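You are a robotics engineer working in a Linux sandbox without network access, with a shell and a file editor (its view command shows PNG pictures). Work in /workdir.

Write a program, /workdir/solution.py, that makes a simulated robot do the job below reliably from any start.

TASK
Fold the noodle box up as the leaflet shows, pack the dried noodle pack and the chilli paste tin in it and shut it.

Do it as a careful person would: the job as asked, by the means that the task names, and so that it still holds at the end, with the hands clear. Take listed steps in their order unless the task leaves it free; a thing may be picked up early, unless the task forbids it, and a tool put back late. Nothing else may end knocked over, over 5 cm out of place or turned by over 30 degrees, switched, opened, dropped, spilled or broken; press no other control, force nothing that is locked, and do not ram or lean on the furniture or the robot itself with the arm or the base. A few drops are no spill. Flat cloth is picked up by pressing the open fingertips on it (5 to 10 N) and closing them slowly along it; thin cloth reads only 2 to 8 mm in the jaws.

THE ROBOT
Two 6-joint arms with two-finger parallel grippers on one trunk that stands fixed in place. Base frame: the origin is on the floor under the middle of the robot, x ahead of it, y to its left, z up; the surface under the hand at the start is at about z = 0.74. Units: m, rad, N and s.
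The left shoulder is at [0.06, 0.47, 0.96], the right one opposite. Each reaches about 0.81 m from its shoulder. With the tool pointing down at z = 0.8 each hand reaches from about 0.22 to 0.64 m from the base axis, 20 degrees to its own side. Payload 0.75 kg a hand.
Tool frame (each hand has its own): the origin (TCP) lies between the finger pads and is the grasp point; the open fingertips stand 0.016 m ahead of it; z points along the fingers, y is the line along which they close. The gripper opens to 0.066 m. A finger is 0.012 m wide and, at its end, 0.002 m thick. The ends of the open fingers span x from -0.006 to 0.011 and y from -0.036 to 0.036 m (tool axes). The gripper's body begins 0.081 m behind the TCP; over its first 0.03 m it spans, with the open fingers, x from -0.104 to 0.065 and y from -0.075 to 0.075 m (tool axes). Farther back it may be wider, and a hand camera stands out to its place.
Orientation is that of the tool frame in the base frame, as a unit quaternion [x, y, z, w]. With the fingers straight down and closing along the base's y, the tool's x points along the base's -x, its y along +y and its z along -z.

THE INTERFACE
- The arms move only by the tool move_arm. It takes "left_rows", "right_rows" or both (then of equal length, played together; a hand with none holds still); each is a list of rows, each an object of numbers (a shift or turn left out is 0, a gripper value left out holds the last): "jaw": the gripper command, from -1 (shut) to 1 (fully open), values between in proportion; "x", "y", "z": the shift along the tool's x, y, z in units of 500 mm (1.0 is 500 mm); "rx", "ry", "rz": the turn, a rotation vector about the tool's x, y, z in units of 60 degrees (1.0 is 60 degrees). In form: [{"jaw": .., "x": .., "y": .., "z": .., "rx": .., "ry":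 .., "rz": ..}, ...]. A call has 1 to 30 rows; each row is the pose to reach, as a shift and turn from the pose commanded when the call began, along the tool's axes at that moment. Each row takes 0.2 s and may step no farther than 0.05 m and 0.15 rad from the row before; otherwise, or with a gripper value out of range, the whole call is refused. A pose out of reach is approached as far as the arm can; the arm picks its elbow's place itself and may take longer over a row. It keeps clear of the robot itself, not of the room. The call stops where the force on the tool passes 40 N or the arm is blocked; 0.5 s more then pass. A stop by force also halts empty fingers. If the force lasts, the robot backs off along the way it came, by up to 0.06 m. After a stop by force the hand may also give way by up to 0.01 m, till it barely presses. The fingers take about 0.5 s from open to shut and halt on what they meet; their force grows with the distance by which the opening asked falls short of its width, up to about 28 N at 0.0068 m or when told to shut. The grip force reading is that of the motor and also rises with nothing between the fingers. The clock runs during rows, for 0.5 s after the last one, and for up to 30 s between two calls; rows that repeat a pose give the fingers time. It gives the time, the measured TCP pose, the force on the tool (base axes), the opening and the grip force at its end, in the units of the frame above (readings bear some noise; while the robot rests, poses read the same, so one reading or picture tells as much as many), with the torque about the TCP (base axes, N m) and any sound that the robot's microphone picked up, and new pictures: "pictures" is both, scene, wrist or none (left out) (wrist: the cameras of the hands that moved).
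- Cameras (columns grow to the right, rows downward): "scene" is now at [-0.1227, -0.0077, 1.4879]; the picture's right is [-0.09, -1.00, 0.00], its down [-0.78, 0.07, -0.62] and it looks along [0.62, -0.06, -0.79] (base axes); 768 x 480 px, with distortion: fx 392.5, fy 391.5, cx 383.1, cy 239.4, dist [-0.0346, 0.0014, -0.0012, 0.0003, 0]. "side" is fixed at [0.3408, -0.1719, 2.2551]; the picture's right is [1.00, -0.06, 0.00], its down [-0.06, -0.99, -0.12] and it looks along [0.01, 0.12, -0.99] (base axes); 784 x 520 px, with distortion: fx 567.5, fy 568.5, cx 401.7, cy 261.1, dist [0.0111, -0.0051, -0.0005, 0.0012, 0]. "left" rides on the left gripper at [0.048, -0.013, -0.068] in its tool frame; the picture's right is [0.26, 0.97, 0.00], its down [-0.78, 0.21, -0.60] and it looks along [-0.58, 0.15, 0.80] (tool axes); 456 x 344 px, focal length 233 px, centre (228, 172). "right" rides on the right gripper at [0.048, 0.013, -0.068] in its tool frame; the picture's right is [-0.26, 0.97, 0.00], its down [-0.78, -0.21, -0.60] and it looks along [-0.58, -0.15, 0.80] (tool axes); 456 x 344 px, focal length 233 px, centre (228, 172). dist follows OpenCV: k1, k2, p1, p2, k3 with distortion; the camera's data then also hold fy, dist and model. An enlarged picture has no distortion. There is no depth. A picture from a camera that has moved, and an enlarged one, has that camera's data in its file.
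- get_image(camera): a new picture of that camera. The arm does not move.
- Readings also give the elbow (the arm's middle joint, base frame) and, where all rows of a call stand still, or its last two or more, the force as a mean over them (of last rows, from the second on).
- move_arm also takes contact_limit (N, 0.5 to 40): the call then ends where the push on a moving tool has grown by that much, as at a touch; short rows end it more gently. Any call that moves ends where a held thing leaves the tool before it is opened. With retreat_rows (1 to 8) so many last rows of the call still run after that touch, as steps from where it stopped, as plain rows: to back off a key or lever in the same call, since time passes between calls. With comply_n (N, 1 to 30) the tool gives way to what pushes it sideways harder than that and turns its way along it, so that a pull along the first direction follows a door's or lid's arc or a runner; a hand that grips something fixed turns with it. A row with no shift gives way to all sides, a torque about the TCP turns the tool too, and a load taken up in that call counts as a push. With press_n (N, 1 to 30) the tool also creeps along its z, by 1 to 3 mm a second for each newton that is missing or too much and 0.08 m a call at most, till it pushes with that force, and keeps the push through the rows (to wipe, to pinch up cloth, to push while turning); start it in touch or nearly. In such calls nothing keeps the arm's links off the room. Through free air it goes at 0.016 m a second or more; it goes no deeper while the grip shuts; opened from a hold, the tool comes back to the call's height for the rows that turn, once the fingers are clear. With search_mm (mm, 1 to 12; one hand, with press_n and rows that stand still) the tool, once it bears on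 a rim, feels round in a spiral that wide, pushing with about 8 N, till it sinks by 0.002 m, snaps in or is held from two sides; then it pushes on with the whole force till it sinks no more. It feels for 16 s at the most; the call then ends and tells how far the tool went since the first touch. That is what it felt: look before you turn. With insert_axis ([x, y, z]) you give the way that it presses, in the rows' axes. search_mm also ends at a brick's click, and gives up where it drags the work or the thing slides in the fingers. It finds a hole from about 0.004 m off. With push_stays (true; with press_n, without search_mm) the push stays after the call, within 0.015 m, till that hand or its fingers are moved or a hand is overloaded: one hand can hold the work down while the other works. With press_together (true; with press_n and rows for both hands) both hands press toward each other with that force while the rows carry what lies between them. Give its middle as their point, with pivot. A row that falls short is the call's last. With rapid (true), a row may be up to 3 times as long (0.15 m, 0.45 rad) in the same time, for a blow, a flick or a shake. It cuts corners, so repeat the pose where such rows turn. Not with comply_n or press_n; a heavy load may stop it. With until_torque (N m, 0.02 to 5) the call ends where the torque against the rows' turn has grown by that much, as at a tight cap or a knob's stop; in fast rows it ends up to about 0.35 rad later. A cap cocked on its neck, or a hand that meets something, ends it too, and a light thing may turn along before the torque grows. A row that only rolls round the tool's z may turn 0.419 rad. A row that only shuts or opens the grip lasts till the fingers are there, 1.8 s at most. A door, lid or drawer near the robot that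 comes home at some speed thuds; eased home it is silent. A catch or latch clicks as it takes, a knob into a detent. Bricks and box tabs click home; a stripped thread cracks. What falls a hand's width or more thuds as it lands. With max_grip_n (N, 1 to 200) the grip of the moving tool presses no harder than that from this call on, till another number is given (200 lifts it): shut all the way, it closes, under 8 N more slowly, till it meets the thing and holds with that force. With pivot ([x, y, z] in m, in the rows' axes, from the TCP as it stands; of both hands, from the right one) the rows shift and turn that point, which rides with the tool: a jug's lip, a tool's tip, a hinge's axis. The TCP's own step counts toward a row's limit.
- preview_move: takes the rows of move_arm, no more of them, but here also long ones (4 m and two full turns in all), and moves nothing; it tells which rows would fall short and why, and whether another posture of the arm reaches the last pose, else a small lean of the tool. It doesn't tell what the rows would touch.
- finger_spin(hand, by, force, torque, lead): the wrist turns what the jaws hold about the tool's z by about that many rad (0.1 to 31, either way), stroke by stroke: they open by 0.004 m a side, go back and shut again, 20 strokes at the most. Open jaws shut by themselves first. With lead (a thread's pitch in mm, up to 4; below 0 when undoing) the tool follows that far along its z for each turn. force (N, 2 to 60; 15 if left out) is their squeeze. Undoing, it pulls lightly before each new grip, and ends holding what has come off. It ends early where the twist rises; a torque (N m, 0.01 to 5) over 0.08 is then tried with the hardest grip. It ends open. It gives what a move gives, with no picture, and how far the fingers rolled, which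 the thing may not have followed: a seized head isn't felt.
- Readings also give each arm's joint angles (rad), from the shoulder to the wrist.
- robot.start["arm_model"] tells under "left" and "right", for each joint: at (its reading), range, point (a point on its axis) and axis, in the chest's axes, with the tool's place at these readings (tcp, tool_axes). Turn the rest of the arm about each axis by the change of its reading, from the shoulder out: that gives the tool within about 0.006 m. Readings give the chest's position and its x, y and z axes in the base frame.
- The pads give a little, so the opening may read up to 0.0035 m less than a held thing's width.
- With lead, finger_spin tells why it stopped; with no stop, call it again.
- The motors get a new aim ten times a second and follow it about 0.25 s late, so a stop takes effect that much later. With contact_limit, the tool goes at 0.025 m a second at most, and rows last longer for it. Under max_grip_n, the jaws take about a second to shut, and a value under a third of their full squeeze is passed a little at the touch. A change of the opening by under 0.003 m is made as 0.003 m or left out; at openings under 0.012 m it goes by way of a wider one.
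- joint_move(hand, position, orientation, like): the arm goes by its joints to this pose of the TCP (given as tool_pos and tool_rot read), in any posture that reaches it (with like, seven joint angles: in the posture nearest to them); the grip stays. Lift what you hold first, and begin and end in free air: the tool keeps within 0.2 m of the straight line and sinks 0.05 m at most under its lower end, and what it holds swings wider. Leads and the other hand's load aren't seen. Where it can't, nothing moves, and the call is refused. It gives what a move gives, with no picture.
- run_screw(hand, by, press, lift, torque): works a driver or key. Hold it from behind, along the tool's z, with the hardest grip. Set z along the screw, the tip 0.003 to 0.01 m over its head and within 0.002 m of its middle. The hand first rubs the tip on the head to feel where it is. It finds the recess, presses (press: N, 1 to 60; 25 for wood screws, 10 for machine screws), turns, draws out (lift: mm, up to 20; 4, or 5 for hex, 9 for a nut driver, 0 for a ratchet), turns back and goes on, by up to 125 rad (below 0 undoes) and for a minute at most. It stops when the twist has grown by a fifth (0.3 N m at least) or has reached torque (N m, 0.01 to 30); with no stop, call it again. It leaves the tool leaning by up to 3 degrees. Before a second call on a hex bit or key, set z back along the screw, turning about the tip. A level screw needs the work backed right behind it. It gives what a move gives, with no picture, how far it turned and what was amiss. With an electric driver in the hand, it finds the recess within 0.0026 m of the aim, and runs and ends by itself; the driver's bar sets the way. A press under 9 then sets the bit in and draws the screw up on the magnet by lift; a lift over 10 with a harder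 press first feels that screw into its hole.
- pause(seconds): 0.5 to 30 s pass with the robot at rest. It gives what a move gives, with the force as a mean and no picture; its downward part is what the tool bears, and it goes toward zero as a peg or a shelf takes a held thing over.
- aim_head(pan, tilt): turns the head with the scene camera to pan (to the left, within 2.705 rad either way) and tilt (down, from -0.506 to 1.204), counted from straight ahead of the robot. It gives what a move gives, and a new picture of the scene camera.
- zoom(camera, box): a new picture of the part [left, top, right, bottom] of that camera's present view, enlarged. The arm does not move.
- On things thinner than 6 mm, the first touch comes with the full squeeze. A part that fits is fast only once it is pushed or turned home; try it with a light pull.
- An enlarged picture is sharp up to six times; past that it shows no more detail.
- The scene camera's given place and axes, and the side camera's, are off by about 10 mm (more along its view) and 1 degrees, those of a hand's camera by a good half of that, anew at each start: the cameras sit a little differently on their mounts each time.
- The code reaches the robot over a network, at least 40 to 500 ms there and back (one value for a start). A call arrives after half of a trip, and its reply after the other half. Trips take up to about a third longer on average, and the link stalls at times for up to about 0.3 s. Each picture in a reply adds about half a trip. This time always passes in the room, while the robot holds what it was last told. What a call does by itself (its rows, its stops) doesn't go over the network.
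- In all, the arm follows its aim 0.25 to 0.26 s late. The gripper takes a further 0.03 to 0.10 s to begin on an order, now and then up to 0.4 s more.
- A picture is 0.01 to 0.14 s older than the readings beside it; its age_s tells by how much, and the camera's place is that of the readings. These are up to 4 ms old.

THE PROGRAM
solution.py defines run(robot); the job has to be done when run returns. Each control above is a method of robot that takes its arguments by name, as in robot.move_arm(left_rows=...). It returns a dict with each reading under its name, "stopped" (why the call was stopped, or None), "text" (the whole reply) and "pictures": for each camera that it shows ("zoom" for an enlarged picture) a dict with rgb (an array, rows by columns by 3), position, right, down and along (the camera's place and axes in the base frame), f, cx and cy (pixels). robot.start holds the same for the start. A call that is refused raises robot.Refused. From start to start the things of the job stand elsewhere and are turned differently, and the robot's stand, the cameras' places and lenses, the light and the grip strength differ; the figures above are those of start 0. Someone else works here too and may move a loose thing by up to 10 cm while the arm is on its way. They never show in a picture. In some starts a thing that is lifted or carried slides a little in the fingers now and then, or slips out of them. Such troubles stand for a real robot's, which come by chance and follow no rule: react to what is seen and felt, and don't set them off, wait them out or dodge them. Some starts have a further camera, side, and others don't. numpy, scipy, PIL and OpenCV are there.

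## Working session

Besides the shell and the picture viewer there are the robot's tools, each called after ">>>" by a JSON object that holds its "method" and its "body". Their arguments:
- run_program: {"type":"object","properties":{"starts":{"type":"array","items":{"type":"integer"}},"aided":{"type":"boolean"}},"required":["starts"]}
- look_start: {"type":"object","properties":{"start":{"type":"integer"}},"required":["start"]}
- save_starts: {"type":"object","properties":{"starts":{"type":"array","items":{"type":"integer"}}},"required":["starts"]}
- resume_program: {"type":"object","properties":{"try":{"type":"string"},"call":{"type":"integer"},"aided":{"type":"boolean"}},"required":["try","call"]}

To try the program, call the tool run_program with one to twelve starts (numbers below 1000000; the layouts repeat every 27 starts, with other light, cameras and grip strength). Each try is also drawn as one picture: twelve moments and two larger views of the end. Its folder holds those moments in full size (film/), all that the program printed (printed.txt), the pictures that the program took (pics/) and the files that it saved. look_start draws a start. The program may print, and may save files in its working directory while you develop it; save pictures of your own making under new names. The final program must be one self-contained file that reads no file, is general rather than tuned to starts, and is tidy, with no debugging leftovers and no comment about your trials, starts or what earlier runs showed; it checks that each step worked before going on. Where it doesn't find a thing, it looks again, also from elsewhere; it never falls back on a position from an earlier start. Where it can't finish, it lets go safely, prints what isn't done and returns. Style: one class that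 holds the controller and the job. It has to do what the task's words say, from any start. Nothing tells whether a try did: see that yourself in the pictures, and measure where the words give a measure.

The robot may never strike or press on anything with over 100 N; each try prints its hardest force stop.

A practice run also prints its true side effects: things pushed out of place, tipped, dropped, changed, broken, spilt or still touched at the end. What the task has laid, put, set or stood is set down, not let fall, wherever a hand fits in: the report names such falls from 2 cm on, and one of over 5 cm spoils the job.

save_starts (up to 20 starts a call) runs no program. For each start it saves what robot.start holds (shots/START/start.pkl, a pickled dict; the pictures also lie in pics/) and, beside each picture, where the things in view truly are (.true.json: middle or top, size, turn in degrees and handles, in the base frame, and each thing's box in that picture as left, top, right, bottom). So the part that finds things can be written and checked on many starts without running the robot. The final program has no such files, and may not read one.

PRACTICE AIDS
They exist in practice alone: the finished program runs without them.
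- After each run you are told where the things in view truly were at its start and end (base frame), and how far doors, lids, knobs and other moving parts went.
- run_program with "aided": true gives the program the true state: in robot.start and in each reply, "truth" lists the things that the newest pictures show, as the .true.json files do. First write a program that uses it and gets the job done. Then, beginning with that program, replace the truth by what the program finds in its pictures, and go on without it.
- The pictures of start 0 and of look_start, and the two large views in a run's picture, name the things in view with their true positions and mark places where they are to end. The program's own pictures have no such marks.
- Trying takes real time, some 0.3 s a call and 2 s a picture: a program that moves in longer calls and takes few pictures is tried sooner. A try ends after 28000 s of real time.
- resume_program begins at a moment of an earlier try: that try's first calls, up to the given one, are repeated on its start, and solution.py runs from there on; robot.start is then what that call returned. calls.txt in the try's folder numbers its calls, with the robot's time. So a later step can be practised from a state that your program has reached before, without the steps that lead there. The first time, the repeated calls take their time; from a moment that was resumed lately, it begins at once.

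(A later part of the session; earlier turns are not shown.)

```bash
cd /workdir && ls && ls runs && wc -l dev/*.py && cat dev/core.py
```

```text
__pycache__
dev
pics
runs
shots
solution.py
start0
tmp
tools
003_start5
004_start18
005_start18
006_start6
007_start20
007_start6
008_start6
009_start6
010_start6
011_start6
012_start6
013_start6
014_start6
015_start6
016_start6
017_start6
018_start6
019_start6
020_start6
  480 dev/core.py
   69 dev/devx.py
  158 dev/fold.py
   72 dev/geo.py
   27 dev/kin.py
  113 dev/lib.py
  919 total
import cv2
import numpy as np
from scipy.ndimage import map_coordinates
from scipy.optimize import least_squares
from scipy.spatial.transform import Rotation

DEG = np.pi / 180
MM = 0.001
UP = np.array([0.0, 0.0, 1.0])
TABLE_Z = 0.74
HANDS = ('left', 'right')
SIDE = {'left': 1, 'right': -1}
OPEN = 66.0                                   # mm between the open fingers
LIFT_PUSH = 3.5                               # N against a flap's edge

# ---------------------------------------------------------------- the arms
TIP = np.array([0.0025, 0.0, 0.016])          # fingertips in the tool frame
WRIST_TO_TIP = TIP + [0.0, 0.0, 0.1997]
UPPER_ARM, FOREARM = np.hypot(0.06, 0.3), 0.3
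STIFFNESS = np.array([46.0, 260.0, 230.0, 12.0, 60.0, 10.0])        # N m / rad
FRICTION = np.array([1.4, 13.0, 8.0, 3.5, 4.0, 3.5]) * 1e-3         # rad of dead band
SAG = np.array([0.0, 0.040, 0.020, 0.06, 0.035, 0.0])               # rad per metre of lever


def rot(axis, angle):
    """Rotation matrix about a unit axis."""
    x, y, z = axis
    k = np.array([[0, -z, y], [z, 0, -x], [-y, x, 0]], float)
    return np.eye(3) + np.sin(angle) * k + (1 - np.cos(angle)) * k @ k


def rot_x(angle):
    return rot((1, 0, 0), angle)


def rot_y(angle):
    return rot((0, 1, 0), angle)


def rot_z(angle):
    return rot((0, 0, 1), angle)


def from_vector(vector):
    angle = np.linalg.norm(vector)
    return rot(np.asarray(vector) / angle, angle) if angle > 1e-12 else np.eye(3)


def to_vector(matrix):
    return Rotation.from_matrix(matrix).as_rotvec()


def unit(vector):
    vector = np.asarray(vector, float)
    return vector / np.linalg.norm(vector, axis=-1, keepdims=True)


def wrap(angle):
    return (angle + np.pi) % (2 * np.pi) - np.pi


def attitude(heading, tilt, spin):
    """Tool pointing down, leant by tilt so that it points toward heading; its -x faces spin (degrees)."""
    across = (np.sin(heading * DEG), -np.cos(heading * DEG), 0)
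    return rot(across, tilt * DEG) @ rot_z(spin * DEG) @ np.diag([-1.0, 1.0, -1.0])


def shoulder(hand):
    return np.array([0.06, 0.47 * SIDE[hand], 0.96])


def forward(hand, q):
    """Fingertip position, tool axes and position Jacobian at these joint angles."""
    m = -SIDE[hand]
    waist = rot_z(m * q[0])
    upper = waist @ rot_y(q[1])
    elbow = shoulder(hand) + upper @ [0.06, 0, 0.3]
    fore = upper @ rot_y(q[2] - np.pi / 2)
    wrist = elbow + fore[:, 0] * FOREARM
    rolled = fore @ rot_x(m * q[3])
    bent = rolled @ rot_y(q[4])
    axes = bent @ rot_x(m * q[5]) @ rot_y(np.pi / 2)
    tip = wrist + axes @ WRIST_TO_TIP
    joints = np.array([m * UP, waist[:, 1], waist[:, 1], m * fore[:, 0], rolled[:, 1], m * bent[:, 0]])
    points = np.array([shoulder(hand), shoulder(hand), elbow, wrist, wrist, wrist])
    return tip, axes, np.cross(joints, tip - points).T


def inverse(hand, tip, axes):
    """Joint angles (elbow up, wrist bent down) for a fingertip pose, and the stretch of the arm."""
    m = -SIDE[hand]
    d = tip - axes @ WRIST_TO_TIP - shoulder(hand)
    out, stretch = np.hypot(d[0], d[1]), np.linalg.norm(d)
    heading = np.arctan2(d[1], d[0])
    cosine = (UPPER_ARM ** 2 + stretch ** 2 - FOREARM ** 2) / (2 * UPPER_ARM * stretch)
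    rise = np.arctan2(d[2], out) + np.arccos(np.clip(cosine, -1, 1))
    lean = np.arctan2(0.3, 0.06) - rise
    pitch = -np.arctan2(d[2] - UPPER_ARM * np.sin(rise), out - UPPER_ARM * np.cos(rise))
    w = (rot_z(heading) @ rot_y(pitch)).T @ axes @ rot_y(-np.pi / 2)
    return np.array([m * heading, lean, pitch - lean + np.pi / 2, m * np.arctan2(w[1, 0], -w[2, 0]),
                     np.arccos(np.clip(w[0, 0], -1, 1)), m * np.arctan2(w[0, 1], w[0, 2])]), stretch


# ---------------------------------------------------------------- the blank (mm; x across, y toward the lid)
def mirrored(half):
    return half + [(-x, y) for x, y in half[::-1]]


def flipped(outline):
    return [(-x, y) for x, y in outline[::-1]]


SIDE_WALL = [(91, -58.8), (153, -58.8), (153, 58.8), (91, 58.8)]
FRONT_EAR = [(93.5, -114), (141.5, -114), (151.5, -94.5), (151.5, -58.8), (93.5, -58.8)]
BACK_EAR = [(97.5, 58.8), (151, 58.8), (147, 94.5), (120.5, 94.5)]
# name: parent, a point of the crease, the crease's axis, outline (anticlockwise)
PANELS = {
    'floor': (None, None, None, mirrored([(91, -61.2), (91, 61.2)])),
    'side+': ('floor', (91, 0), (0, -1, 0), SIDE_WALL),
    'side-': ('floor', (-91, 0), (0, 1, 0), flipped(SIDE_WALL)),
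    'front ear+': ('side+', (0, -58.8), (-1, 0, 0), FRONT_EAR),
    'front ear-': ('side-', (0, -58.8), (-1, 0, 0), flipped(FRONT_EAR)),
    'back ear+': ('side+', (0, 58.8), (1, 0, 0), BACK_EAR),
    'back ear-': ('side-', (0, 58.8), (1, 0, 0), flipped(BACK_EAR)),
    'front': ('floor', (0, -61.2), (-1, 0, 0), mirrored([(91, -123.3), (91, -61.2)])),
    'top': ('front', (0, -123.3), (-1, 0, 0), mirrored([(89, -131.2), (89, -123.3)])),
    'inner': ('top', (0, -131.2), (-1, 0, 0), mirrored([(85.5, -191.7), (89, -131.2)])),
    'back': ('floor', (0, 61.2), (1, 0, 0), mirrored([(91, 61.2), (91, 125.4)])),
    'lid': ('back', (0, 125.4), (1, 0, 0), mirrored([(91, 125.4), (91, 242.5)])),
    'tongue': ('lid', (0, 242.5), (1, 0, 0), mirrored([(22, 242.5), (22, 256.5), (14, 268.3)])),
}
OUTLINE = mirrored([(33, -191.7), (34, -194), (66, -194), (67, -191.7), (85.5, -191.7), (89, -131.2), (89, -123.3),
                    (91, -123.3), (91, -114), (141.5, -114), (151.5, -94.5), (151.5, -58.8), (153, -58.8), (153, 58.8),
                    (151, 58.8), (147, 94.5), (120.5, 94.5), (97.5, 58.8), (91, 58.8), (91, 242.5), (22, 242.5),
                    (22, 256.5), (14, 268.3)])
SLOTS = [[(x0, y0), (x0, y1), (x1, y1), (x1, y0)]
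         for x0, x1, y0, y1 in ((32, 69, -55.7, -51.7), (-69, -32, -55.7, -51.7), (-25, 25, -130, -124.7))]
CARD = 2 * MM


def edge_samples(outlines, spacing=5):
    """Points (m) along the edges of outlines, and the normals that point away from the card."""
    points, normals = [], []
    for outline in outlines:
        corners = np.array(outline, float)
        for a, b in zip(corners, np.roll(corners, -1, axis=0)):
            length = np.linalg.norm(b - a)
            if length > 10:
                along = (b - a) / length
                for s in np.linspace(3, length - 3, max(2, int(length / spacing))):
                    points.append([*(a + along * s) * MM, 0])
                    normals.append([along[1], -along[0], 0])
    return np.array(points), np.array(normals)


FLAT_POINTS, FLAT_NORMALS = edge_samples([OUTLINE] + SLOTS)


class View:
    """A picture with its lens, and the camera's place as best known."""

    def __init__(self, picture):
        self.rgb = picture['rgb']
        self.origin = np.array(picture['position'], float)
        u, _, v = np.linalg.svd(np.array([picture['right'], picture['down'], picture['along']], float).T)
        self.axes = u @ v
        self.focal = np.array([picture['f'], picture.get('fy', picture['f'])])
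        self.centre = np.array([picture['cx'], picture['cy']]) - 0.5
        self.dist = picture.get('dist')
        self.smooth = cv2.GaussianBlur(self.rgb.astype(np.float32), (0, 0), 0.8)

    def project(self, points, origin=None, axes=None):
        d = (points - (self.origin if origin is None else origin)) @ (self.axes if axes is None else axes)
        xy = d[..., :2] / np.maximum(d[..., 2:], 1e-3)
        if self.dist is not None:
            k1, k2, p1, p2, k3 = self.dist
            x, y = xy[..., 0], xy[..., 1]
            r2 = np.minimum(x * x + y * y, 3.0)
            gain = 1 + r2 * (k1 + r2 * (k2 + r2 * k3))
            xy = np.stack([x * gain + 2 * p1 * x * y + p2 * (r2 + 2 * x * x),
                           y * gain + p1 * (r2 + 2 * y * y) + 2 * p2 * x * y], -1)
        return xy * self.focal + self.centre

    def sample(self, image, pixels, outside=0.0, order=1):
        return map_coordinates(image, [pixels[..., 1], pixels[..., 0]], order=order, cval=outside)

    def warmth(self):
        """How much redder than blue each pixel is: high on card, low on the table."""
        return (self.smooth[..., 0] - self.smooth[..., 2]) / (self.smooth.sum(-1) + 20)

    def hidden(self):
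        """Where the robot's own dark parts are."""
        value = self.smooth.max(-1)
        dark = (value < 0.5 * np.percentile(value, 85)) & (self.warmth() < 0.14)
        return cv2.dilate(cv2.morphologyEx(dark.astype(np.uint8), cv2.MORPH_OPEN, np.ones((3, 3))), np.ones((7, 7)))

    def plan(self, z, step, area=(0.1, 0.85, -0.75, 0.75)):
        """The picture laid onto a level plane: colours, and the place of each cell."""
        x, y = np.meshgrid(np.arange(area[0], area[1], step), np.arange(area[2], area[3], step), indexing='ij')
        places = np.stack([x, y, np.full_like(x, z)], -1)
        pixels = self.project(places).astype(np.float32)
        return cv2.remap(self.smooth, pixels[..., 0], pixels[..., 1], cv2.INTER_LINEAR), places


class Unfinished(Exception):
    """A step of the job could not be done."""


class NoodleBoxJob:
    def __init__(self, robot):
        self.robot = robot
        self.reading = robot.start
        self.offset = {h: np.zeros(6) for h in HANDS}
        self.mount = {h: np.zeros(6) for h in HANDS}
        self.head_error = np.zeros(6)
        self.scene = None
        self.aim, self.sent, self.slack, self.push = {}, {}, {}, {}
        self.jaw = {h: 1.0 for h in HANDS}
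        for hand in HANDS:
            self.take_over(hand)
        self.box = np.zeros(3)
        self.mirror = 1
        self.front_hand, self.back_hand = HANDS

    # ------------------------------------------------------------ moving
    def read_pose(self, hand):
        axes = Rotation.from_quat(self.reading[hand + '_tool_rot']).as_matrix()
        return np.array(self.reading[hand + '_tool_pos']) + axes @ TIP, axes

    def joints(self, hand):
        return inverse(hand, *self.read_pose(hand))[0]

    def pose(self, hand):
        """Where the fingertips truly are."""
        return forward(hand, self.joints(hand) + self.offset[hand])[:2]

    def take_over(self, hand):
        self.sent[hand] = self.read_pose(hand)
        self.aim[hand] = self.pose(hand)
        self.slack[hand] = np.zeros(6)
        self.push[hand] = np.zeros(3)

    def call(self, control, **arguments):
        reply = getattr(self.robot, control)(**arguments)
        if 'left_tool_pos' in reply:
            self.reading = reply
        return reply

    def command_for(self, hand, tip, axes, push, ease=1.0):
        """The pose to command so that the soft, rubbing arm comes to this pose and pushes with this force.

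        With ease below 1 a joint takes up only that share of its dead band in one row."""
        q = inverse(hand, tip, axes)[0]
        jacobian = forward(hand, q)[2]
        moved = 10 * (q - inverse(hand, *self.aim[hand])[0]) + 2 * jacobian.T @ (push - self.push[hand]) / STIFFNESS
        moved = np.clip(moved, -2 * ease * FRICTION, 2 * ease * FRICTION)
        self.slack[hand] = np.clip(self.slack[hand] + moved, -FRICTION, FRICTION)
        self.aim[hand], self.push[hand] = (tip, axes), push
        lead = self.slack[hand] + SAG * jacobian[2] + jacobian.T @ push / STIFFNESS
        return forward(hand, q - self.offset[hand] + lead)[:2]

    def rows_along(self, hand, way, step, turn):
        """Splits waypoints (dicts of at, axes, jaw, push, rows, ease) into steps of one row each."""
        (tip, axes), push, steps = self.aim[hand], self.push[hand], []
        for point in way:
            to_tip, to_axes = np.array(point.get('at', tip), float), point.get('axes', axes)
            to_push = np.array(point.get('push', push), float)
            swing = to_vector(axes.T @ to_axes)
            count = int(np.ceil(max(np.linalg.norm(to_tip - tip) / step, np.linalg.norm(swing) / turn,
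                                    point.get('rows', 1)) - 1e-6))
            for s in np.arange(1, count + 1) / count:
                steps.append((point.get('jaw'), tip + (to_tip - tip) * s, axes @ from_vector(swing * s),
                              push + (to_push - push) * s, point.get('ease', 1.0)))
            tip, axes, push = to_tip, to_axes, to_push
        return steps

    def move(self, ways, step=0.03, turn=0.11, **options):
        """Plays waypoints for one or both hands; returns whether the move ran to its end."""
        steps = {h: self.rows_along(h, way, step, turn) for h, way in ways.items()}
        count = max(len(s) for s in steps.values())
        poses = {h: [] for h in steps}
        last = {h: self.sent[h] for h in steps}
        for i in range(count):
            goal = {}
            for hand, own in steps.items():
                jaw, *pose = own[min(i, len(own) - 1)]
                self.jaw[hand] = self.jaw[hand] if jaw is None else jaw
                goal[hand] = self.command_for(hand, *pose)
            swing = {h: to_vector(last[h][1].T @ goal[h][1]) for h in steps}
            parts = int(np.ceil(max(max(np.linalg.norm(goal[h][0] - last[h][0]) / 0.046,
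                                        np.linalg.norm(swing[h]) / 0.145, 1) for h in steps)))
            for hand in steps:
                for s in np.arange(1, parts + 1) / parts:
                    poses[hand].append((last[hand][0] + (goal[hand][0] - last[hand][0]) * s,
                                        last[hand][1] @ from_vector(swing[hand] * s), self.jaw[hand]))
            last = goal
        for first in range(0, len(poses[hand]), 30):
            rows = {h + '_rows': self.rows_for(h, poses[h][first:first + 30]) for h in poses}
            if self.call('move_arm', **rows, **options)['stopped']:
                for hand in HANDS:
                    self.take_over(hand)
                return False
        return True

    def rows_for(self, hand, poses):
        start, start_axes = self.sent[hand]
        rows = []
        for tip, axes, jaw in poses:
            shift = start_axes.T @ ((tip - axes @ TIP) - (start - start_axes @ TIP)) / 0.5
            turn = to_vector(start_axes.T @ axes) / (60 * DEG)
            rows.append(dict(zip(('x', 'y', 'z', 'rx', 'ry', 'rz', 'jaw'), map(float, (*shift, *turn, jaw)))))
        self.sent[hand] = poses[-1][:2]
        return rows

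    def jump(self, hand, tip, axes):
        """Goes to a pose in free air by the joints, which also fixes the arm's posture and commanded pose."""
        tip, axes = self.sent[hand] = self.command_for(hand, np.array(tip, float), axes, np.zeros(3))
        like = np.insert(inverse(hand, tip, axes)[0], 2, 0.0)
        self.call('joint_move', hand=hand, position=(tip - axes @ TIP).tolist(),
                  orientation=Rotation.from_matrix(axes).as_quat().tolist(), like=like.tolist())

    def park_pose(self, hand):
        return np.array([0.33, 0.42 * SIDE[hand], 1.0]), attitude(0, 0, -10 * SIDE[hand])

    # ------------------------------------------------------------ looking
    def frame(self, box=None):
        """The box's axes; its x is mirrored where need be, so that it points toward the robot."""
        return rot_z((self.box if box is None else box)[2]) * [self.mirror, 1, 1]

    def at(self, x, y, z=0.0, box=None):
        """A point given in mm in the box's frame (z from the table), in the base frame."""
        box = self.box if box is None else box
        return np.array([box[0], box[1], TABLE_Z]) + self.frame(box) @ np.array([x, y, z]) * MM

    def local(self, point):
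        return self.frame().T @ (point - self.at(0, 0)) / MM

    def tool(self, spin, toward_x=0.0, toward_y=0.0):
        """A tool attitude in the box's frame: pointing down, leant toward x and y, its -x facing spin (degrees)."""
        roll, pitch = rot_y(-toward_x * DEG), rot_x(toward_y * DEG)
        lean = pitch @ roll if abs(np.sin(spin * DEG)) < 0.7 else roll @ pitch
        return self.frame() @ lean @ attitude(0, 0, spin) * [1, self.mirror, 1]

    def head_view(self, picture):
        view = View(picture)
        view.told = view.origin, view.axes
        view.origin, view.axes = self.head_place(view, self.head_error)
        return view

    @staticmethod
    def head_place(view, error):
        return view.told[0] + error[:3], from_vector(error[3:]) @ view.told[1]

    def look_at(self, point, radius):
        """An enlarged picture by the head's camera of what lies within radius of a point."""
        height, width = self.scene.rgb.shape[:2]
        half = np.clip(radius / ((point - self.scene.origin) @ self.scene.axes[:, 2]) * self.scene.focal[0],
                       width / 12, width / 2) * np.array([1, height / width])
        middle = np.clip(self.scene.project(point), half, [width, height] - half)
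        box = [int(v) for v in (*(middle - half), *(middle + half))]
        return self.head_view(self.call('zoom', camera='scene', box=box)['pictures']['zoom'])

    def hand_view(self, hand, picture):
        view = View(picture)
        tip, axes = self.read_pose(hand)
        view.hand, view.joints = hand, self.joints(hand)
        view.told = axes.T @ (view.origin - tip), axes.T @ view.axes
        view.origin, view.axes = self.hand_place(view, self.offset[hand], self.mount[hand])
        return view

    @staticmethod
    def hand_place(view, offset, mount):
        tip, axes, _ = forward(view.hand, view.joints + offset)
        return tip + axes @ (view.told[0] + mount[:3]), axes @ from_vector(mount[3:]) @ view.told[1]

    @staticmethod
    def search_blank(view):
        """The place and turn at which the flat blank's shape best matches the card-coloured area, and the match."""
        step = 0.005
        colours, places = view.plan(TABLE_Z, step)
        value = colours.max(-1)
        warmth = (colours[..., 0] - colours[..., 2]) / (colours.sum(-1) + 20)
        lit = value > 0.5 * np.percentile(value, 80)
        middle = lit & (np.abs(places[..., 1]) < 0.5) & (places[..., 0] < 0.6)
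        evidence = np.clip((warmth - np.percentile(warmth[middle], 25) - 0.07) / 0.04, -1, 1) * lit
        best = (-1.0, None)
        for yaw in np.arange(0, 360, 4) * DEG:
            shape = np.zeros((131, 131), np.uint8)
            corners = np.array(OUTLINE) * MM @ rot_z(yaw)[:2, :2].T / step + 65
            cv2.fillPoly(shape, [np.round(corners[:, ::-1] * 16).astype(np.int32)], 1, shift=4)
            kernel = 2.0 * shape - cv2.dilate(shape, np.ones((11, 11)))
            match = cv2.filter2D(evidence.astype(np.float32), -1, kernel / np.abs(kernel).sum(),
                                 borderType=cv2.BORDER_CONSTANT)
            cell = np.unravel_index(match.argmax(), match.shape)
            if match[cell] > best[0]:
                best = (match[cell], np.array([*places[cell][:2], yaw]))
        return best[1], best[0]

    def match_flat(self, view, reach):
        """Finds the flat blank's edges in a view whose place may be off; returns edge points (box frame), pixels, normals."""
        turn, middle = rot_z(self.box[2]), self.at(0, 0)
        facing = (((view.origin - middle) @ turn - FLAT_POINTS) * FLAT_NORMALS).sum(1) > 0
        own = FLAT_POINTS + np.outer(~facing, UP) * CARD
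        points, along = own @ turn.T + middle, np.cross(UP, FLAT_NORMALS) @ turn.T
        warmth, hidden = view.warmth(), view.hidden()

        def seen(error, these):
            return view.project(these, view.origin + error[:3], from_vector(error[3:]) @ view.axes)

        error = np.zeros(6)
        for radius in np.maximum(reach * np.array([1, 0.8, 0.6, 0.4, 0.25, 0.15, 0.1, 0.0]), 3):
            pixels = seen(error, points)
            tangent = seen(error, points + along * MM) - pixels
            normal = unit(np.stack([-tangent[:, 1], tangent[:, 0]], 1) + 1e-9)
            shifts = np.arange(-radius, radius + 0.1, 0.25 if radius < 5 else 0.5)
            line = pixels[:, None] + shifts[:, None] * normal[:, None]
            fall = view.sample(warmth, line - 0.7 * normal[:, None]) - view.sample(warmth, line + 0.7 * normal[:, None])
            fall[view.sample(hidden, line, 1, 0) > 0] = 0
            good = fall.max(1) > 0.015
            if good.sum() < 30:
                return None
            found = (pixels + shifts[fall.argmax(1)][:, None] * normal)[good]

            def misses(e):
                return ((seen(e, points[good]) - found) * normal[good]).sum(1)

            error = least_squares(lambda e: np.r_[misses(e), e[:3] / 0.02, e[3:] / 0.1], error, loss='cauchy',
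                                  f_scale=max(radius / 5, 0.7), max_nfev=15).x
        close = np.abs(misses(error)) < 1.5
        if close.sum() < 60 or close.mean() < 0.7:
            return None
        return own[good][close], found[close], normal[good][close]

    def fit_calibration(self, matches):
        """Fits the blank's place, the joints' zero errors and the cameras' mounts to all edges seen."""
        spread = np.r_[[0.03, 0.03, 0.1], [0.012] * 3, [0.02] * 3, np.tile([0.04] * 6 + [0.007] * 3 + [0.012] * 3, 2)]
        start = np.r_[self.box, np.zeros(30)]

        def split(scaled):
            v = start + scaled * spread
            return v[:3], v[3:9], {'left': v[9:15], 'right': v[21:27]}, {'left': v[15:21], 'right': v[27:33]}

        def misses(scaled):
            box, head, offset, mount = split(scaled)
            out = [scaled]
            for view, (own, found, normal) in matches:
                hand = getattr(view, 'hand', None)
                place = self.hand_place(view, offset[hand], mount[hand]) if hand else self.head_place(view, head)
                pixels = view.project(own @ rot_z(box[2]).T + [box[0], box[1], TABLE_Z], *place)
                out.append(((pixels - found) * normal).sum(1) / (2.0 if hand else 1.0))
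            return np.concatenate(out)

        fit = least_squares(misses, np.zeros(33), max_nfev=20)
        self.box, self.head_error, self.offset, self.mount = split(fit.x)
        self.scene.origin, self.scene.axes = self.head_place(self.scene, self.head_error)
        for hand in HANDS:
            self.aim[hand] = self.pose(hand)
        return 2 * np.std(fit.fun[33:])

    def calibrate(self):
        for hand in HANDS:
            self.jump(hand, *self.park_pose(hand))
        self.scene = self.head_view(self.call('aim_head', pan=0.0, tilt=0.95)['pictures']['scene'])
        self.box, match = self.search_blank(self.scene)
        view = self.look_at(self.at(0, 37), 0.3)
        matches = [(view, self.match_flat(view, 20))]
        middle = self.at(0, 30)
        middle[0] = max(middle[0], 0.42)
        for ahead, aside, height, heading, tilt, spin in (
                (-0.10, 0.16, 0.17, -54, 12, -54), (-0.08, 0.15, 0.13, -54, 25, -110), (-0.03, 0.16, 0.14, -60, 12, 0),
                (-0.10, 0.14, 0.12, -15, 25, -20), (-0.04, 0.14, 0.14, -100, 25, -75), (-0.08, 0.16, 0.15, -60, 20, -140)):
            self.move({h: [dict(at=middle + [ahead, aside * SIDE[h], height], jaw=1,
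                                axes=attitude(heading * SIDE[h], tilt, spin * SIDE[h])), dict(rows=3)]
                       for h in HANDS}, pictures='wrist')
            for hand in HANDS:
                view = self.hand_view(hand, self.reading['pictures'][hand])
                matches.append((view, self.match_flat(view, 30)))
        print('match', match, [m and len(m[0]) for _, m in matches])
        rms = self.fit_calibration([m for m in matches if m[1]])
        print('rms', rms, self.box, self.head_error, self.offset, self.mount)
```

```bash
cd /workdir && cat dev/fold.py dev/devx.py tools/mk.sh; cat runs/020_start6/printed.txt | head -150
```

```text
    # ------------------------------------------------------------ folding
    def take_sides(self):
        """The hand next to the blank's front works the front, the other one the lid."""
        self.mirror = 1 if np.cos(self.box[2]) < 0 else -1
        self.front_hand, self.back_hand = HANDS[::self.mirror]

    def finger_offset(self, axes, gap, toward):
        """From the middle of the fingertips to the lowest pad corner of the finger that lies toward (x, y)."""
        side = np.sign(axes[:, 1] @ self.frame() @ [*toward, 0])
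        return axes @ [np.clip(-axes[2, 0] * 10, -1, 1) * 5.5, side * gap / 2, 0] * MM

    def finger(self, point, axes, gap=OPEN, toward=(0, 0), push=(0, 0, 0), **more):
        """A waypoint for one finger at a point of the box's frame, the jaws gap mm apart."""
        return dict(at=self.at(*point) - self.finger_offset(axes, gap, toward), axes=axes, jaw=2 * gap / OPEN - 1,
                    push=self.frame() @ push, **more)

    def finger_place(self, hand, gap=OPEN, toward=(0, 0)):
        tip, axes = self.pose(hand)
        return self.local(tip + self.finger_offset(axes, gap, toward))

    def reaching(self, hand, point, spin=None):
        """An attitude for this point, leant outward as far as the arm's reach asks."""
        out = (point - shoulder(hand))[:2]
        heading = np.arctan2(out[1], out[0]) / DEG
        tilt = np.arcsin(np.clip((np.linalg.norm(out) - 0.53) / 0.216, 0, 0.75)) / DEG
        return attitude(heading, tilt, heading if spin is None else spin)

    def rise(self, hand, height=0.13):
        tip = self.aim[hand][0]
        return dict(at=[tip[0], tip[1], max(tip[2], TABLE_Z + height)], push=[0, 0, 0])

    def drag_blank(self, goal):
        """Presses both hands on the flat blank and slides it to the goal (x, y, turn)."""
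        spots = {}
        for hand, y in ((self.front_hand, -115), (self.back_hand, 165)):
            spots[hand] = min(((x, y) for x in range(-60, 61, 20)), key=lambda p: abs(self.at(*p)[0] - 0.38))
        axes = {h: self.reaching(h, self.at(*spots[h]) + [0.03, 0, 0]) for h in HANDS}
        self.move({h: [dict(at=self.at(*spots[h], 70), axes=axes[h], jaw=-1), dict(at=self.at(*spots[h], 10)),
                       dict(at=self.at(*spots[h], 2), push=[0, 0, -5], rows=3)] for h in HANDS})
        held = {h: self.local(self.pose(h)[0]) for h in HANDS}
        turn = wrap(goal[2] - self.box[2])
        change = np.array([*(goal - self.box)[:2], turn])
        count = int(max(np.linalg.norm(self.at(*held[h], goal) - self.at(*held[h])) for h in HANDS) / 0.008) + 2
        extra = {h: np.zeros(3) for h in HANDS}
        ways = {}
        for hand in HANDS:
            track = np.array([self.at(*held[hand], self.box + change * s) for s in np.linspace(0, 1, count + 1)])
            ways[hand] = [dict(at=b, push=1.3 * unit(b - a + 1e-9) + [0, 0, -5]) for a, b in zip(track, track[1:])]
        self.move(ways)
        for _ in range(4):
            miss = {h: (self.at(*held[h], goal) - self.pose(h)[0]) * [1, 1, 0] for h in HANDS}
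            print('drag', [m[:2] * 1000 for m in miss.values()])
            if max(np.linalg.norm(m) for m in miss.values()) < 0.005:
                break
            for hand in HANDS:
                extra[hand] += 0.8 * miss[hand]
            self.move({h: [dict(at=self.at(*held[h], goal) + extra[h], rows=3)] for h in HANDS})
        self.box = np.array(goal)
        self.move({h: [dict(at=self.pose(h)[0], push=[0, 0, -2], rows=2),
                       dict(at=self.pose(h)[0] + 0.01 * UP, push=[0, 0, 0], rows=2),
                       dict(at=self.pose(h)[0] + 0.1 * UP)] for h in HANDS})

    def hold_down(self, hand, x, y, force=18):
        """Pins the blank to the table with both fingertips of a hand."""
        axes = self.tool(270, 0, -42) if y > 0 else self.tool(90, 0, 42)
        self.move({hand: [self.finger((x, y, 80), axes), self.finger((x, y, 10), axes),
                          self.finger((x, y, 2), axes, push=(0, 0, -4), rows=3)]})
        self.move({hand: [self.finger(self.finger_place(hand), axes, push=(0, 0, -force), rows=3)]})

    def let_up(self, hand):
        tip = self.pose(hand)[0]
        self.move({hand: [dict(at=tip, push=[0, 0, -1], rows=3), dict(at=tip + 0.01 * UP, push=[0, 0, 0], rows=2),
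                          dict(at=tip + 0.1 * UP)]})

    def touch_down(self, hand, finger, place, toward, gap=OPEN, start=4.0):
        """Lowers a finger in small steps till it stands on something; returns where it is."""
        self.move({hand: [finger(place + 16 * UP), finger(place + (start + 2) * UP, rows=2),
                          finger(place + start * UP, rows=2)]})
        last, height = self.finger_place(hand, gap, toward), start
        while last[2] > -4 and height > -9:
            height -= 1.2
            self.move({hand: [finger(place + height * UP)]})
            now = self.finger_place(hand, gap, toward)
            if last[2] - now[2] < 0.45 and now[2] < 5:
                return now, height
            last = now
        return last, height

    def lift_edge(self, hand, edge, out, axes, length, top=14):
        """Presses a finger pad against a flat flap's edge and raises it by friction; returns where the edge lay."""
        edge, out = np.array([*edge, 0.0]), np.array([*out, 0.0])
        sweep = self.frame().T @ unit(np.cross(UP, self.at(*edge) - shoulder(hand)))
        sweep *= -np.sign(sweep @ out)
        push = LIFT_PUSH * sweep

        def finger(point, **more):
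            return self.finger(point, axes, toward=out[:2], **more)

        start = 4.0
        for attempt in range(6):
            before = edge + 7 * sweep / (sweep @ out)
            landed, height = self.touch_down(hand, finger, before, out[:2], start=start)
            start = height + 2.4
            self.note(hand, out, 'land')
            self.move({hand: [finger(edge + height * UP, push=push, rows=4, ease=0)]})
            met = self.finger_place(hand, toward=out[:2]) * [1, 1, 0] + landed[2] * UP
            self.note(hand, out, 'met')
            self.move({hand: [finger(edge + (height + 2) * UP, push=push, rows=10, ease=0.1)] + [
                finger(edge + (height + h) * UP + (np.sqrt(length ** 2 - h ** 2) - length) * out, push=push, rows=2)
                for h in np.linspace(4, top, 4)]})
            self.note(hand, out, 'up')
            if (edge - self.finger_place(hand, toward=out[:2])) @ out < length - np.sqrt(length ** 2 - top ** 2) + 7:
                return met
            self.move({hand: [finger(before + 20 * UP)]})
        raise Unfinished('a flap could not be lifted')

    def fold_over(self, hand, met, out, axes, length, radius, to_angle):
        """Carries a lifted flap on round its crease to an angle and follows it back as it springs up."""
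        out = np.array([*out, 0.0])
        crease = met - length * out

        def finger(angle, reach, push=0.0):
            point = crease + reach * (np.cos(angle * DEG) * out + np.sin(angle * DEG) * UP)
            return self.finger(point + 3 * UP * (angle > 90) * (angle - 90) / 90, axes, toward=out[:2], push=-push * out)

        first = np.arcsin(14 / length) / DEG
        way = [finger(a, length - (length - radius) * max(a - 35, 0) / 45, LIFT_PUSH * min(1, (80 - a) / 45))
               for a in np.linspace(first + 5, 80, 9)]
        over = [finger(a, radius) for a in np.linspace(90, to_angle, 7)]
        self.move({hand: way + over + [dict(rows=2)]})
        self.note(hand, out, 'over')
        self.move({hand: over[::-1] + [finger(70, radius), finger(75, length + 30)]})
        self.note(hand, out, 'back')

    def raise_side(self, side):
        hand = self.front_hand
        axes = self.tool(90, -9 * side, 12 if side > 0 else 36)
        self.move({hand: [self.finger((161 * side, -25, 90), axes, toward=(side, 0))]})
        met = self.lift_edge(hand, (153 * side, -25), (side, 0), axes, 62)
        self.fold_over(hand, met, (side, 0), axes, 62, 46, 168)

    def fold_ear(self, side, end):
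        """Sweeps an ear round with the inner finger, then pinches it against its side wall."""
        hand = self.front_hand if end < 0 else self.back_hand
        axes = self.tool(180 + 90 * end, 0, -end * (10 if side > 0 else 34))
        outside, inside = (86, 36) if end < 0 else (80, 44)

        def inner(x, y, z=38, gap=OPEN, rows=1):
            return self.finger((x * side, y * end, z), axes, gap, (-side, 0), rows=rows)

        self.move({hand: [inner(122, outside, 100, 30), inner(122, outside, gap=30), inner(100, outside, rows=3),
                          inner(70, outside - 4, rows=3), inner(64, 62, rows=2), inner(64, inside, rows=2)]})
        self.note(hand, None, 'swept')
        self.move({hand: [inner(75, inside, gap=44), inner(85, inside, gap=24), inner(92, inside, gap=7), dict(rows=3)]})
        self.note(hand, None, 'pinched')
        self.move({hand: [inner(82, inside, gap=30), inner(70, inside, 45, gap=54), inner(70, inside, 100, gap=54)]})
        self.note(hand, None, 'ear')
import pickle
np.set_printoptions(precision=4,suppress=True,linewidth=170)
NAMES={'side-':'left side','side+':'right side','front ear-':'left front ear','front ear+':'right front ear','back ear-':'left back ear','back ear+':'right back ear','front':'front wall','top':'wall top','inner':'inner wall','back':'back wall','lid':'lid','tongue':'lid tongue'}
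SHORT={'side-':'S-','side+':'S+','front ear-':'F-','front ear+':'F+','back ear-':'B-','back ear+':'B+','front':'FW','top':'WT','inner':'IW','back':'BW','lid':'LID','tongue':'TG'}
class Dev(NoodleBoxJob):
    def __init__(s,robot):
        s.truth={}; s.log=[]; s.n=0; s.T=np.zeros(3); s.cams=dict(robot.start.get('pictures') or {})
        for t in robot.start.get('truth') or []: s.truth[t['name']]=t
        super().__init__(robot)
    def call(s,control,**a):
        r=super().call(control,**a); s.n+=1
        for t in r.get('truth') or []: s.truth[t['name']]=t
        for l in r.get('text','').split('\n'):
            if l and not l.startswith(('clock','left_','right_','chest','head pan','stops so','left joints allow','right joints allow')) and 'times; it has' not in l: print('   TXT',s.n,l[:160])
        return r
    def true_box(s):
        b=s.truth['noodle box']; c=np.array(b['centre'][:2]); yaw=b['yaw']*DEG
        t=s.truth
        if 'noodle box left side' in t and 'noodle box right side' in t:
            d=np.array(t['noodle box right side']['pivot'])-t['noodle box left side']['pivot']; y2=np.arctan2(d[1],d[0])
            if abs(wrap(y2-yaw))<0.8*DEG: yaw+=np.clip(wrap(y2-yaw),-.5*DEG,.5*DEG)
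        return np.array([*c,yaw])
    def align(s):
        t=s.true_box(); a=wrap(s.box[2]-t[2]); s.T=np.array([*(s.box[:2]-rot_z(a)[:2,:2]@t[:2]),a]); print('box vs truth',(s.box-t)[:2]*1000,a/DEG)
    def fix(s):
        t=s.true_box(); s.box=np.array([*(rot_z(s.T[2])[:2,:2]@t[:2]+s.T[:2]),t[2]+s.T[2]])
    def now(s,n):
        if s.mirror<0: n=n.translate(str.maketrans('+-','-+'))
        return s.truth.get('noodle box '+NAMES[n],{}).get('now',0)
    def angles(s): return ' '.join(f"{v}={s.now(k):.0f}" for k,v in SHORT.items() if abs(s.now(k))>0.7)
    def height(s,n):
        ang={k:s.now(k) for k in NAMES}; T={}
        for m,(par,pt,ax,_) in PANELS.items():
            if par is None: T[m]=(np.eye(3),np.zeros(3)); continue
            R=rot(ax,ang[m]*DEG); c=np.array([*pt,1.0]); Rp,tp=T[par]; T[m]=(Rp@R,Rp@(c-R@c)+tp)
        p={'side+':(153,0,0),'side-':(-153,0,0),'inner':(0,-191.7,0),'tongue':(0,268.3,0),'lid':(0,242.5,0)}[n]
        return T[n][0]@p+T[n][1]
    def note(s,hand,out,tag):
        if not s.truth: return
        p=s.finger_place(hand,s.reading[hand+'_grip_width']*1000,(0,0) if out is None else out[:2])
        b=s.truth['noodle box']; k=s.box; s.fix(); t=s.box; s.box=k; d=s.loc(np.array([*t[:2],TABLE_Z]))
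        print(f"[{s.n}] {tag} {hand[0]} {p[0]:.1f} {p[1]:.1f} {p[2]:.1f} |box {d[0]:.0f} {d[1]:.0f} {wrap(t[2]-k[2])/DEG:.1f}"+(f" tilt {b['tilt']}" if b['tilt'] else ''),s.angles())
    def loc(s,p): return s.local(p)
    def st(s,tag='',hands=HANDS):
        o=f"[{s.n}] {tag}"
        for h in hands:
            p=s.pose(h)[0]; f=lambda v:' '.join(f'{x:.1f}' for x in v)
            o+=f" |{h[0]} {f(s.loc(p))} e {f(s.loc(p)-s.loc(s.aim[h][0]))} F {' '.join(f'{x:.0f}' for x in s.frame().T@s.reading[h+'_contact_force'])}"
        if s.truth:
            b=s.truth['noodle box']; k=s.box; s.fix(); t=s.box; s.box=k; d=s.loc(np.array([*t[:2],TABLE_Z]))
            o+=f" |box {d[0]:.0f} {d[1]:.0f} {wrap(t[2]-k[2])/DEG:.1f}"+(f" tilt {b['tilt']}" if b['tilt'] else '')+' '+s.angles()
        print(o)
    def att(s,heading,tilt,spin): return rot_z(s.box[2])@attitude(heading,tilt,spin)
    def vec(s,*v): return s.frame()@np.array(v,float)
    def snap(s,p=None,r=0.2): return s.look_at(s.at(0,0,30) if p is None else p,r)
    def side(s,X=None,w=0.2):
        p=View(s.cams['side']); X=s.at(0,0,30) if X is None else X; c=p.project(X); z=(X-p.origin)@p.axes[:,2]
        H,W=p.rgb.shape[:2]; w=min(max(w/z*p.focal[0],W/12),W/2); h=w*H/W; c=np.clip(c,[w,h],[W-w,H-h])
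        return s.call('zoom',camera='side',box=[int(c[0]-w),int(c[1]-h),int(c[0]+w),int(c[1]+h)])
    def save(s,name):
        d={k:v for k,v in s.__dict__.items() if k not in ('robot','reading','log')}
        import copy
        d['scene']=copy.copy(s.scene); d['scene'].rgb=np.zeros(s.scene.rgb.shape[:2]+(0,)); d['scene'].smooth=None; d['scene']=d['scene'].__dict__
        d['cams']={c:{k:(np.zeros(v.shape[:2]+(0,)) if k=='rgb' else v) for k,v in p.items()} for c,p in s.cams.items() if c=='side'}
        pickle.dump(d,open(f'state_{name}.pkl','wb')); print('SAVED',name,'call',s.n)
    def load(s,blob):
        import base64
        d=pickle.loads(base64.b64decode(blob)); sc=d.pop('scene'); s.__dict__.update(d); s.scene=View.__new__(View); s.scene.__dict__.update(sc)
        for c in s.cams.values(): c['rgb']=np.zeros(c['rgb'].shape[:2]+(3,),np.uint8)
#!/bin/bash
# mk.sh [state.pkl] < experiment
cd /workdir; cat dev/core.py dev/fold.py dev/devx.py > solution.py
if [ -n "$1" ]; then echo "BLOB='$(base64 -w0 $1)'" >> solution.py; fi
cat - >> solution.py; python3 -m py_compile solution.py
[17] hold |l -0.9 -199.6 118.2 e -0.9 0.4 -1.8 F 4 -2 1 |r -0.0 92.7 5.8 e 0.9 1.6 0.0 F -3 -8 24 |box 1 1 0.3 

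 side-
   land d9.4 l33.2 z4.7 h0.0 | met d-18.0 l-5.9 z5.4 h0.0 | up d-25.5 l-3.5 z11.6 h0.0 OFF 6.8  | 
   land d11.8 l34.7 z3.0 h0.0 | met d1.0 l15.9 z3.0 h0.0 | up d-0.1 l17.0 z14.4 h11.5 OFF -0.2 S-=11 | 
   land d9.4 l32.1 z2.8 h0.0 | met d1.1 l12.5 z3.7 h0.0 | up d0.3 l14.9 z15.0 h12.1 OFF 0.2 S-=11 B+=1 | 
   land d10.2 l34.4 z4.5 h0.0 | met d0.7 l17.9 z4.0 h0.5 | up d-17.9 l1.8 z16.0 h0.0 OFF 11.5 B+=1 | 
   land d12.2 l34.8 z4.8 h0.0 | met d-5.6 l8.3 z4.8 h0.0 | up d-24.4 l-2.4 z10.2 h0.0 OFF 5.4 B+=1 | 
   land d11.3 l34.2 z3.0 h0.0 | met d0.8 l13.9 z3.7 h0.2 | up d0.6 l16.5 z14.3 h11.2 OFF 0.1 S-=10 B+=1 | 
[66]  |l -133.2 -22.7 21.9 e -2.4 -1.3 1.5 F 14 -7 2 |r 0.8 92.3 5.5 e 5.2 2.2 -0.2 F -2 -4 29 |box 3 -0 0.9 B+=1

 side+
   land d6.8 l-20.3 z2.0 h0.1 | met d5.6 l-20.5 z2.0 h0.1 | up d-18.6 l-34.0 z12.4 h1.4 OFF 9.0 S+=1 B+=1 | 
   land d9.2 l-24.6 z2.1 h1.4 | met d8.7 l-24.2 z2.0 h1.4 | up d-1.5 l-32.3 z10.4 h9.7 OFF -1.4 S+=9 B+=1 | 
   land d7.0 l-22.5 z1.9 h0.5 | met d6.7 l-22.3 z2.0 h0.5 | up d-1.4 l-28.6 z12.1 h10.8 OFF -0.6 S+=10 B-=1 B+=1 | 
   land d7.6 l-22.4 z2.1 h0.1 | met d7.7 l-22.4 z2.0 h0.1 | up d-1.9 l-31.2 z11.5 h9.4 OFF 0.0 S+=9 B-=1 B+=1 | 
[92]  |l 128.9 -22.1 17.3 e -1.7 -2.1 -1.0 F -3 7 -4 |r -0.2 92.9 5.5 e 3.3 3.8 -0.2 F -1 -1 29 |box -0 1 0.0 B-=1 B+=1

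 inner
   land d8.5 l-4.1 z1.8 h0.2 | met d7.6 l-4.3 z2.2 h0.2 | up d-2.2 l4.1 z10.7 h8.5 OFF 0.4 B-=1 B+=1 FW=2 WT=2 IW=2 | 
   land d7.6 l-4.2 z1.9 h3.0 | met d5.8 l-3.7 z2.1 h3.0 | up d-2.9 l3.1 z12.7 h14.3 OFF -3.5 B-=1 B+=1 FW=2 WT=5 IW=4 | 
   land d11.0 l-1.8 z2.0 h0.0 | met d9.7 l-1.6 z1.9 h0.0 | up d-18.0 l10.3 z15.4 h1.9 OFF 11.5 B-=1 B+=1 | 
   land d10.1 l-3.4 z1.9 h1.9 | met d9.7 l-3.9 z1.9 h1.9 | up d-2.3 l5.5 z11.4 h11.8 OFF -2.2 B-=1 B+=1 FW=2 WT=3 IW=3 | 
[119]  |l 0.2 -171.1 17.3 e 0.2 -2.0 0.2 F -8 5 -4 |r -0.4 93.3 5.7 e 3.1 5.2 -0.0 F -1 -1 30 |box 1 1 0.3 B-=1 B+=1 WT=1 IW=1
[124] hold |l 1.0 -19.6 8.0 e 1.9 -3.0 -0.0 F -10 11 21 |r 3.2 219.2 100.5 e 1.8 0.2 0.5 F -4 -3 -2 |box 1 -2 -0.6 B-=1 B+=1 WT=1 IW=1

 tongue
   land d8.7 l4.2 z0.4 h0.7 | met d9.3 l4.8 z0.3 h0.7 |    TXT 132 stopped in row 6 (left hand): the force on the tool passed its limit at 40 N (the readings are from after the stop); the commanded pose is now the measured one
up d1.0 l-2.5 z0.3 h0.3 OFF -0.5 B-=1 B+=1 IW=1 BW=1 TG=-8 | 
   land d4.5 l8.3 z0.4 h0.2 | met d0.8 l6.3 z0.1 h0.3 | up d-3.3 l-7.1 z6.7 h1.2 OFF 5.1 B-=1 B+=1 IW=1 | 
   land d22.5 l7.9 z0.5 h1.2 | met d22.8 l8.2 z0.3 h1.2 | up d-2.4 l-7.9 z6.5 h1.0 OFF 5.1 B-=1 B+=1 IW=1 | 
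   land d24.0 l8.6 z0.3 h0.7 | met d24.0 l9.1 z0.3 h0.7 | up d-1.1 l-8.0 z6.9 h0.6 OFF 6.0 B-=1 B+=1 | 
   land d25.2 l9.3 z0.5 h0.6 | met d24.7 l9.5 z0.3 h0.6 | up d-0.8 l-7.5 z8.4 h0.6 OFF 7.4 B-=1 B+=1 | 
   land d24.6 l10.2 z0.3 h0.6 | met d24.7 l10.4 z0.1 h0.6 | up d-0.6 l-7.7 z7.5 h0.1 OFF 7.2 B-=1 B+=1 TG=-1 | 
   land d26.7 l8.2 z0.4 h0.1 | met d26.5 l8.7 z0.3 h0.1 | up d-0.7 l-7.0 z9.3 h-0.1 OFF 8.9 B-=1 B+=1 TG=-1 | 
[176]  |l -1.2 -18.5 8.5 e -1.1 -0.2 0.6 F 1 -0 1 |r -10.7 243.8 31.1 e -6.0 1.1 5.9 F -6 -5 -5 |box 1 -19 -2.3 B-=1 B+=1 TG=-1
```

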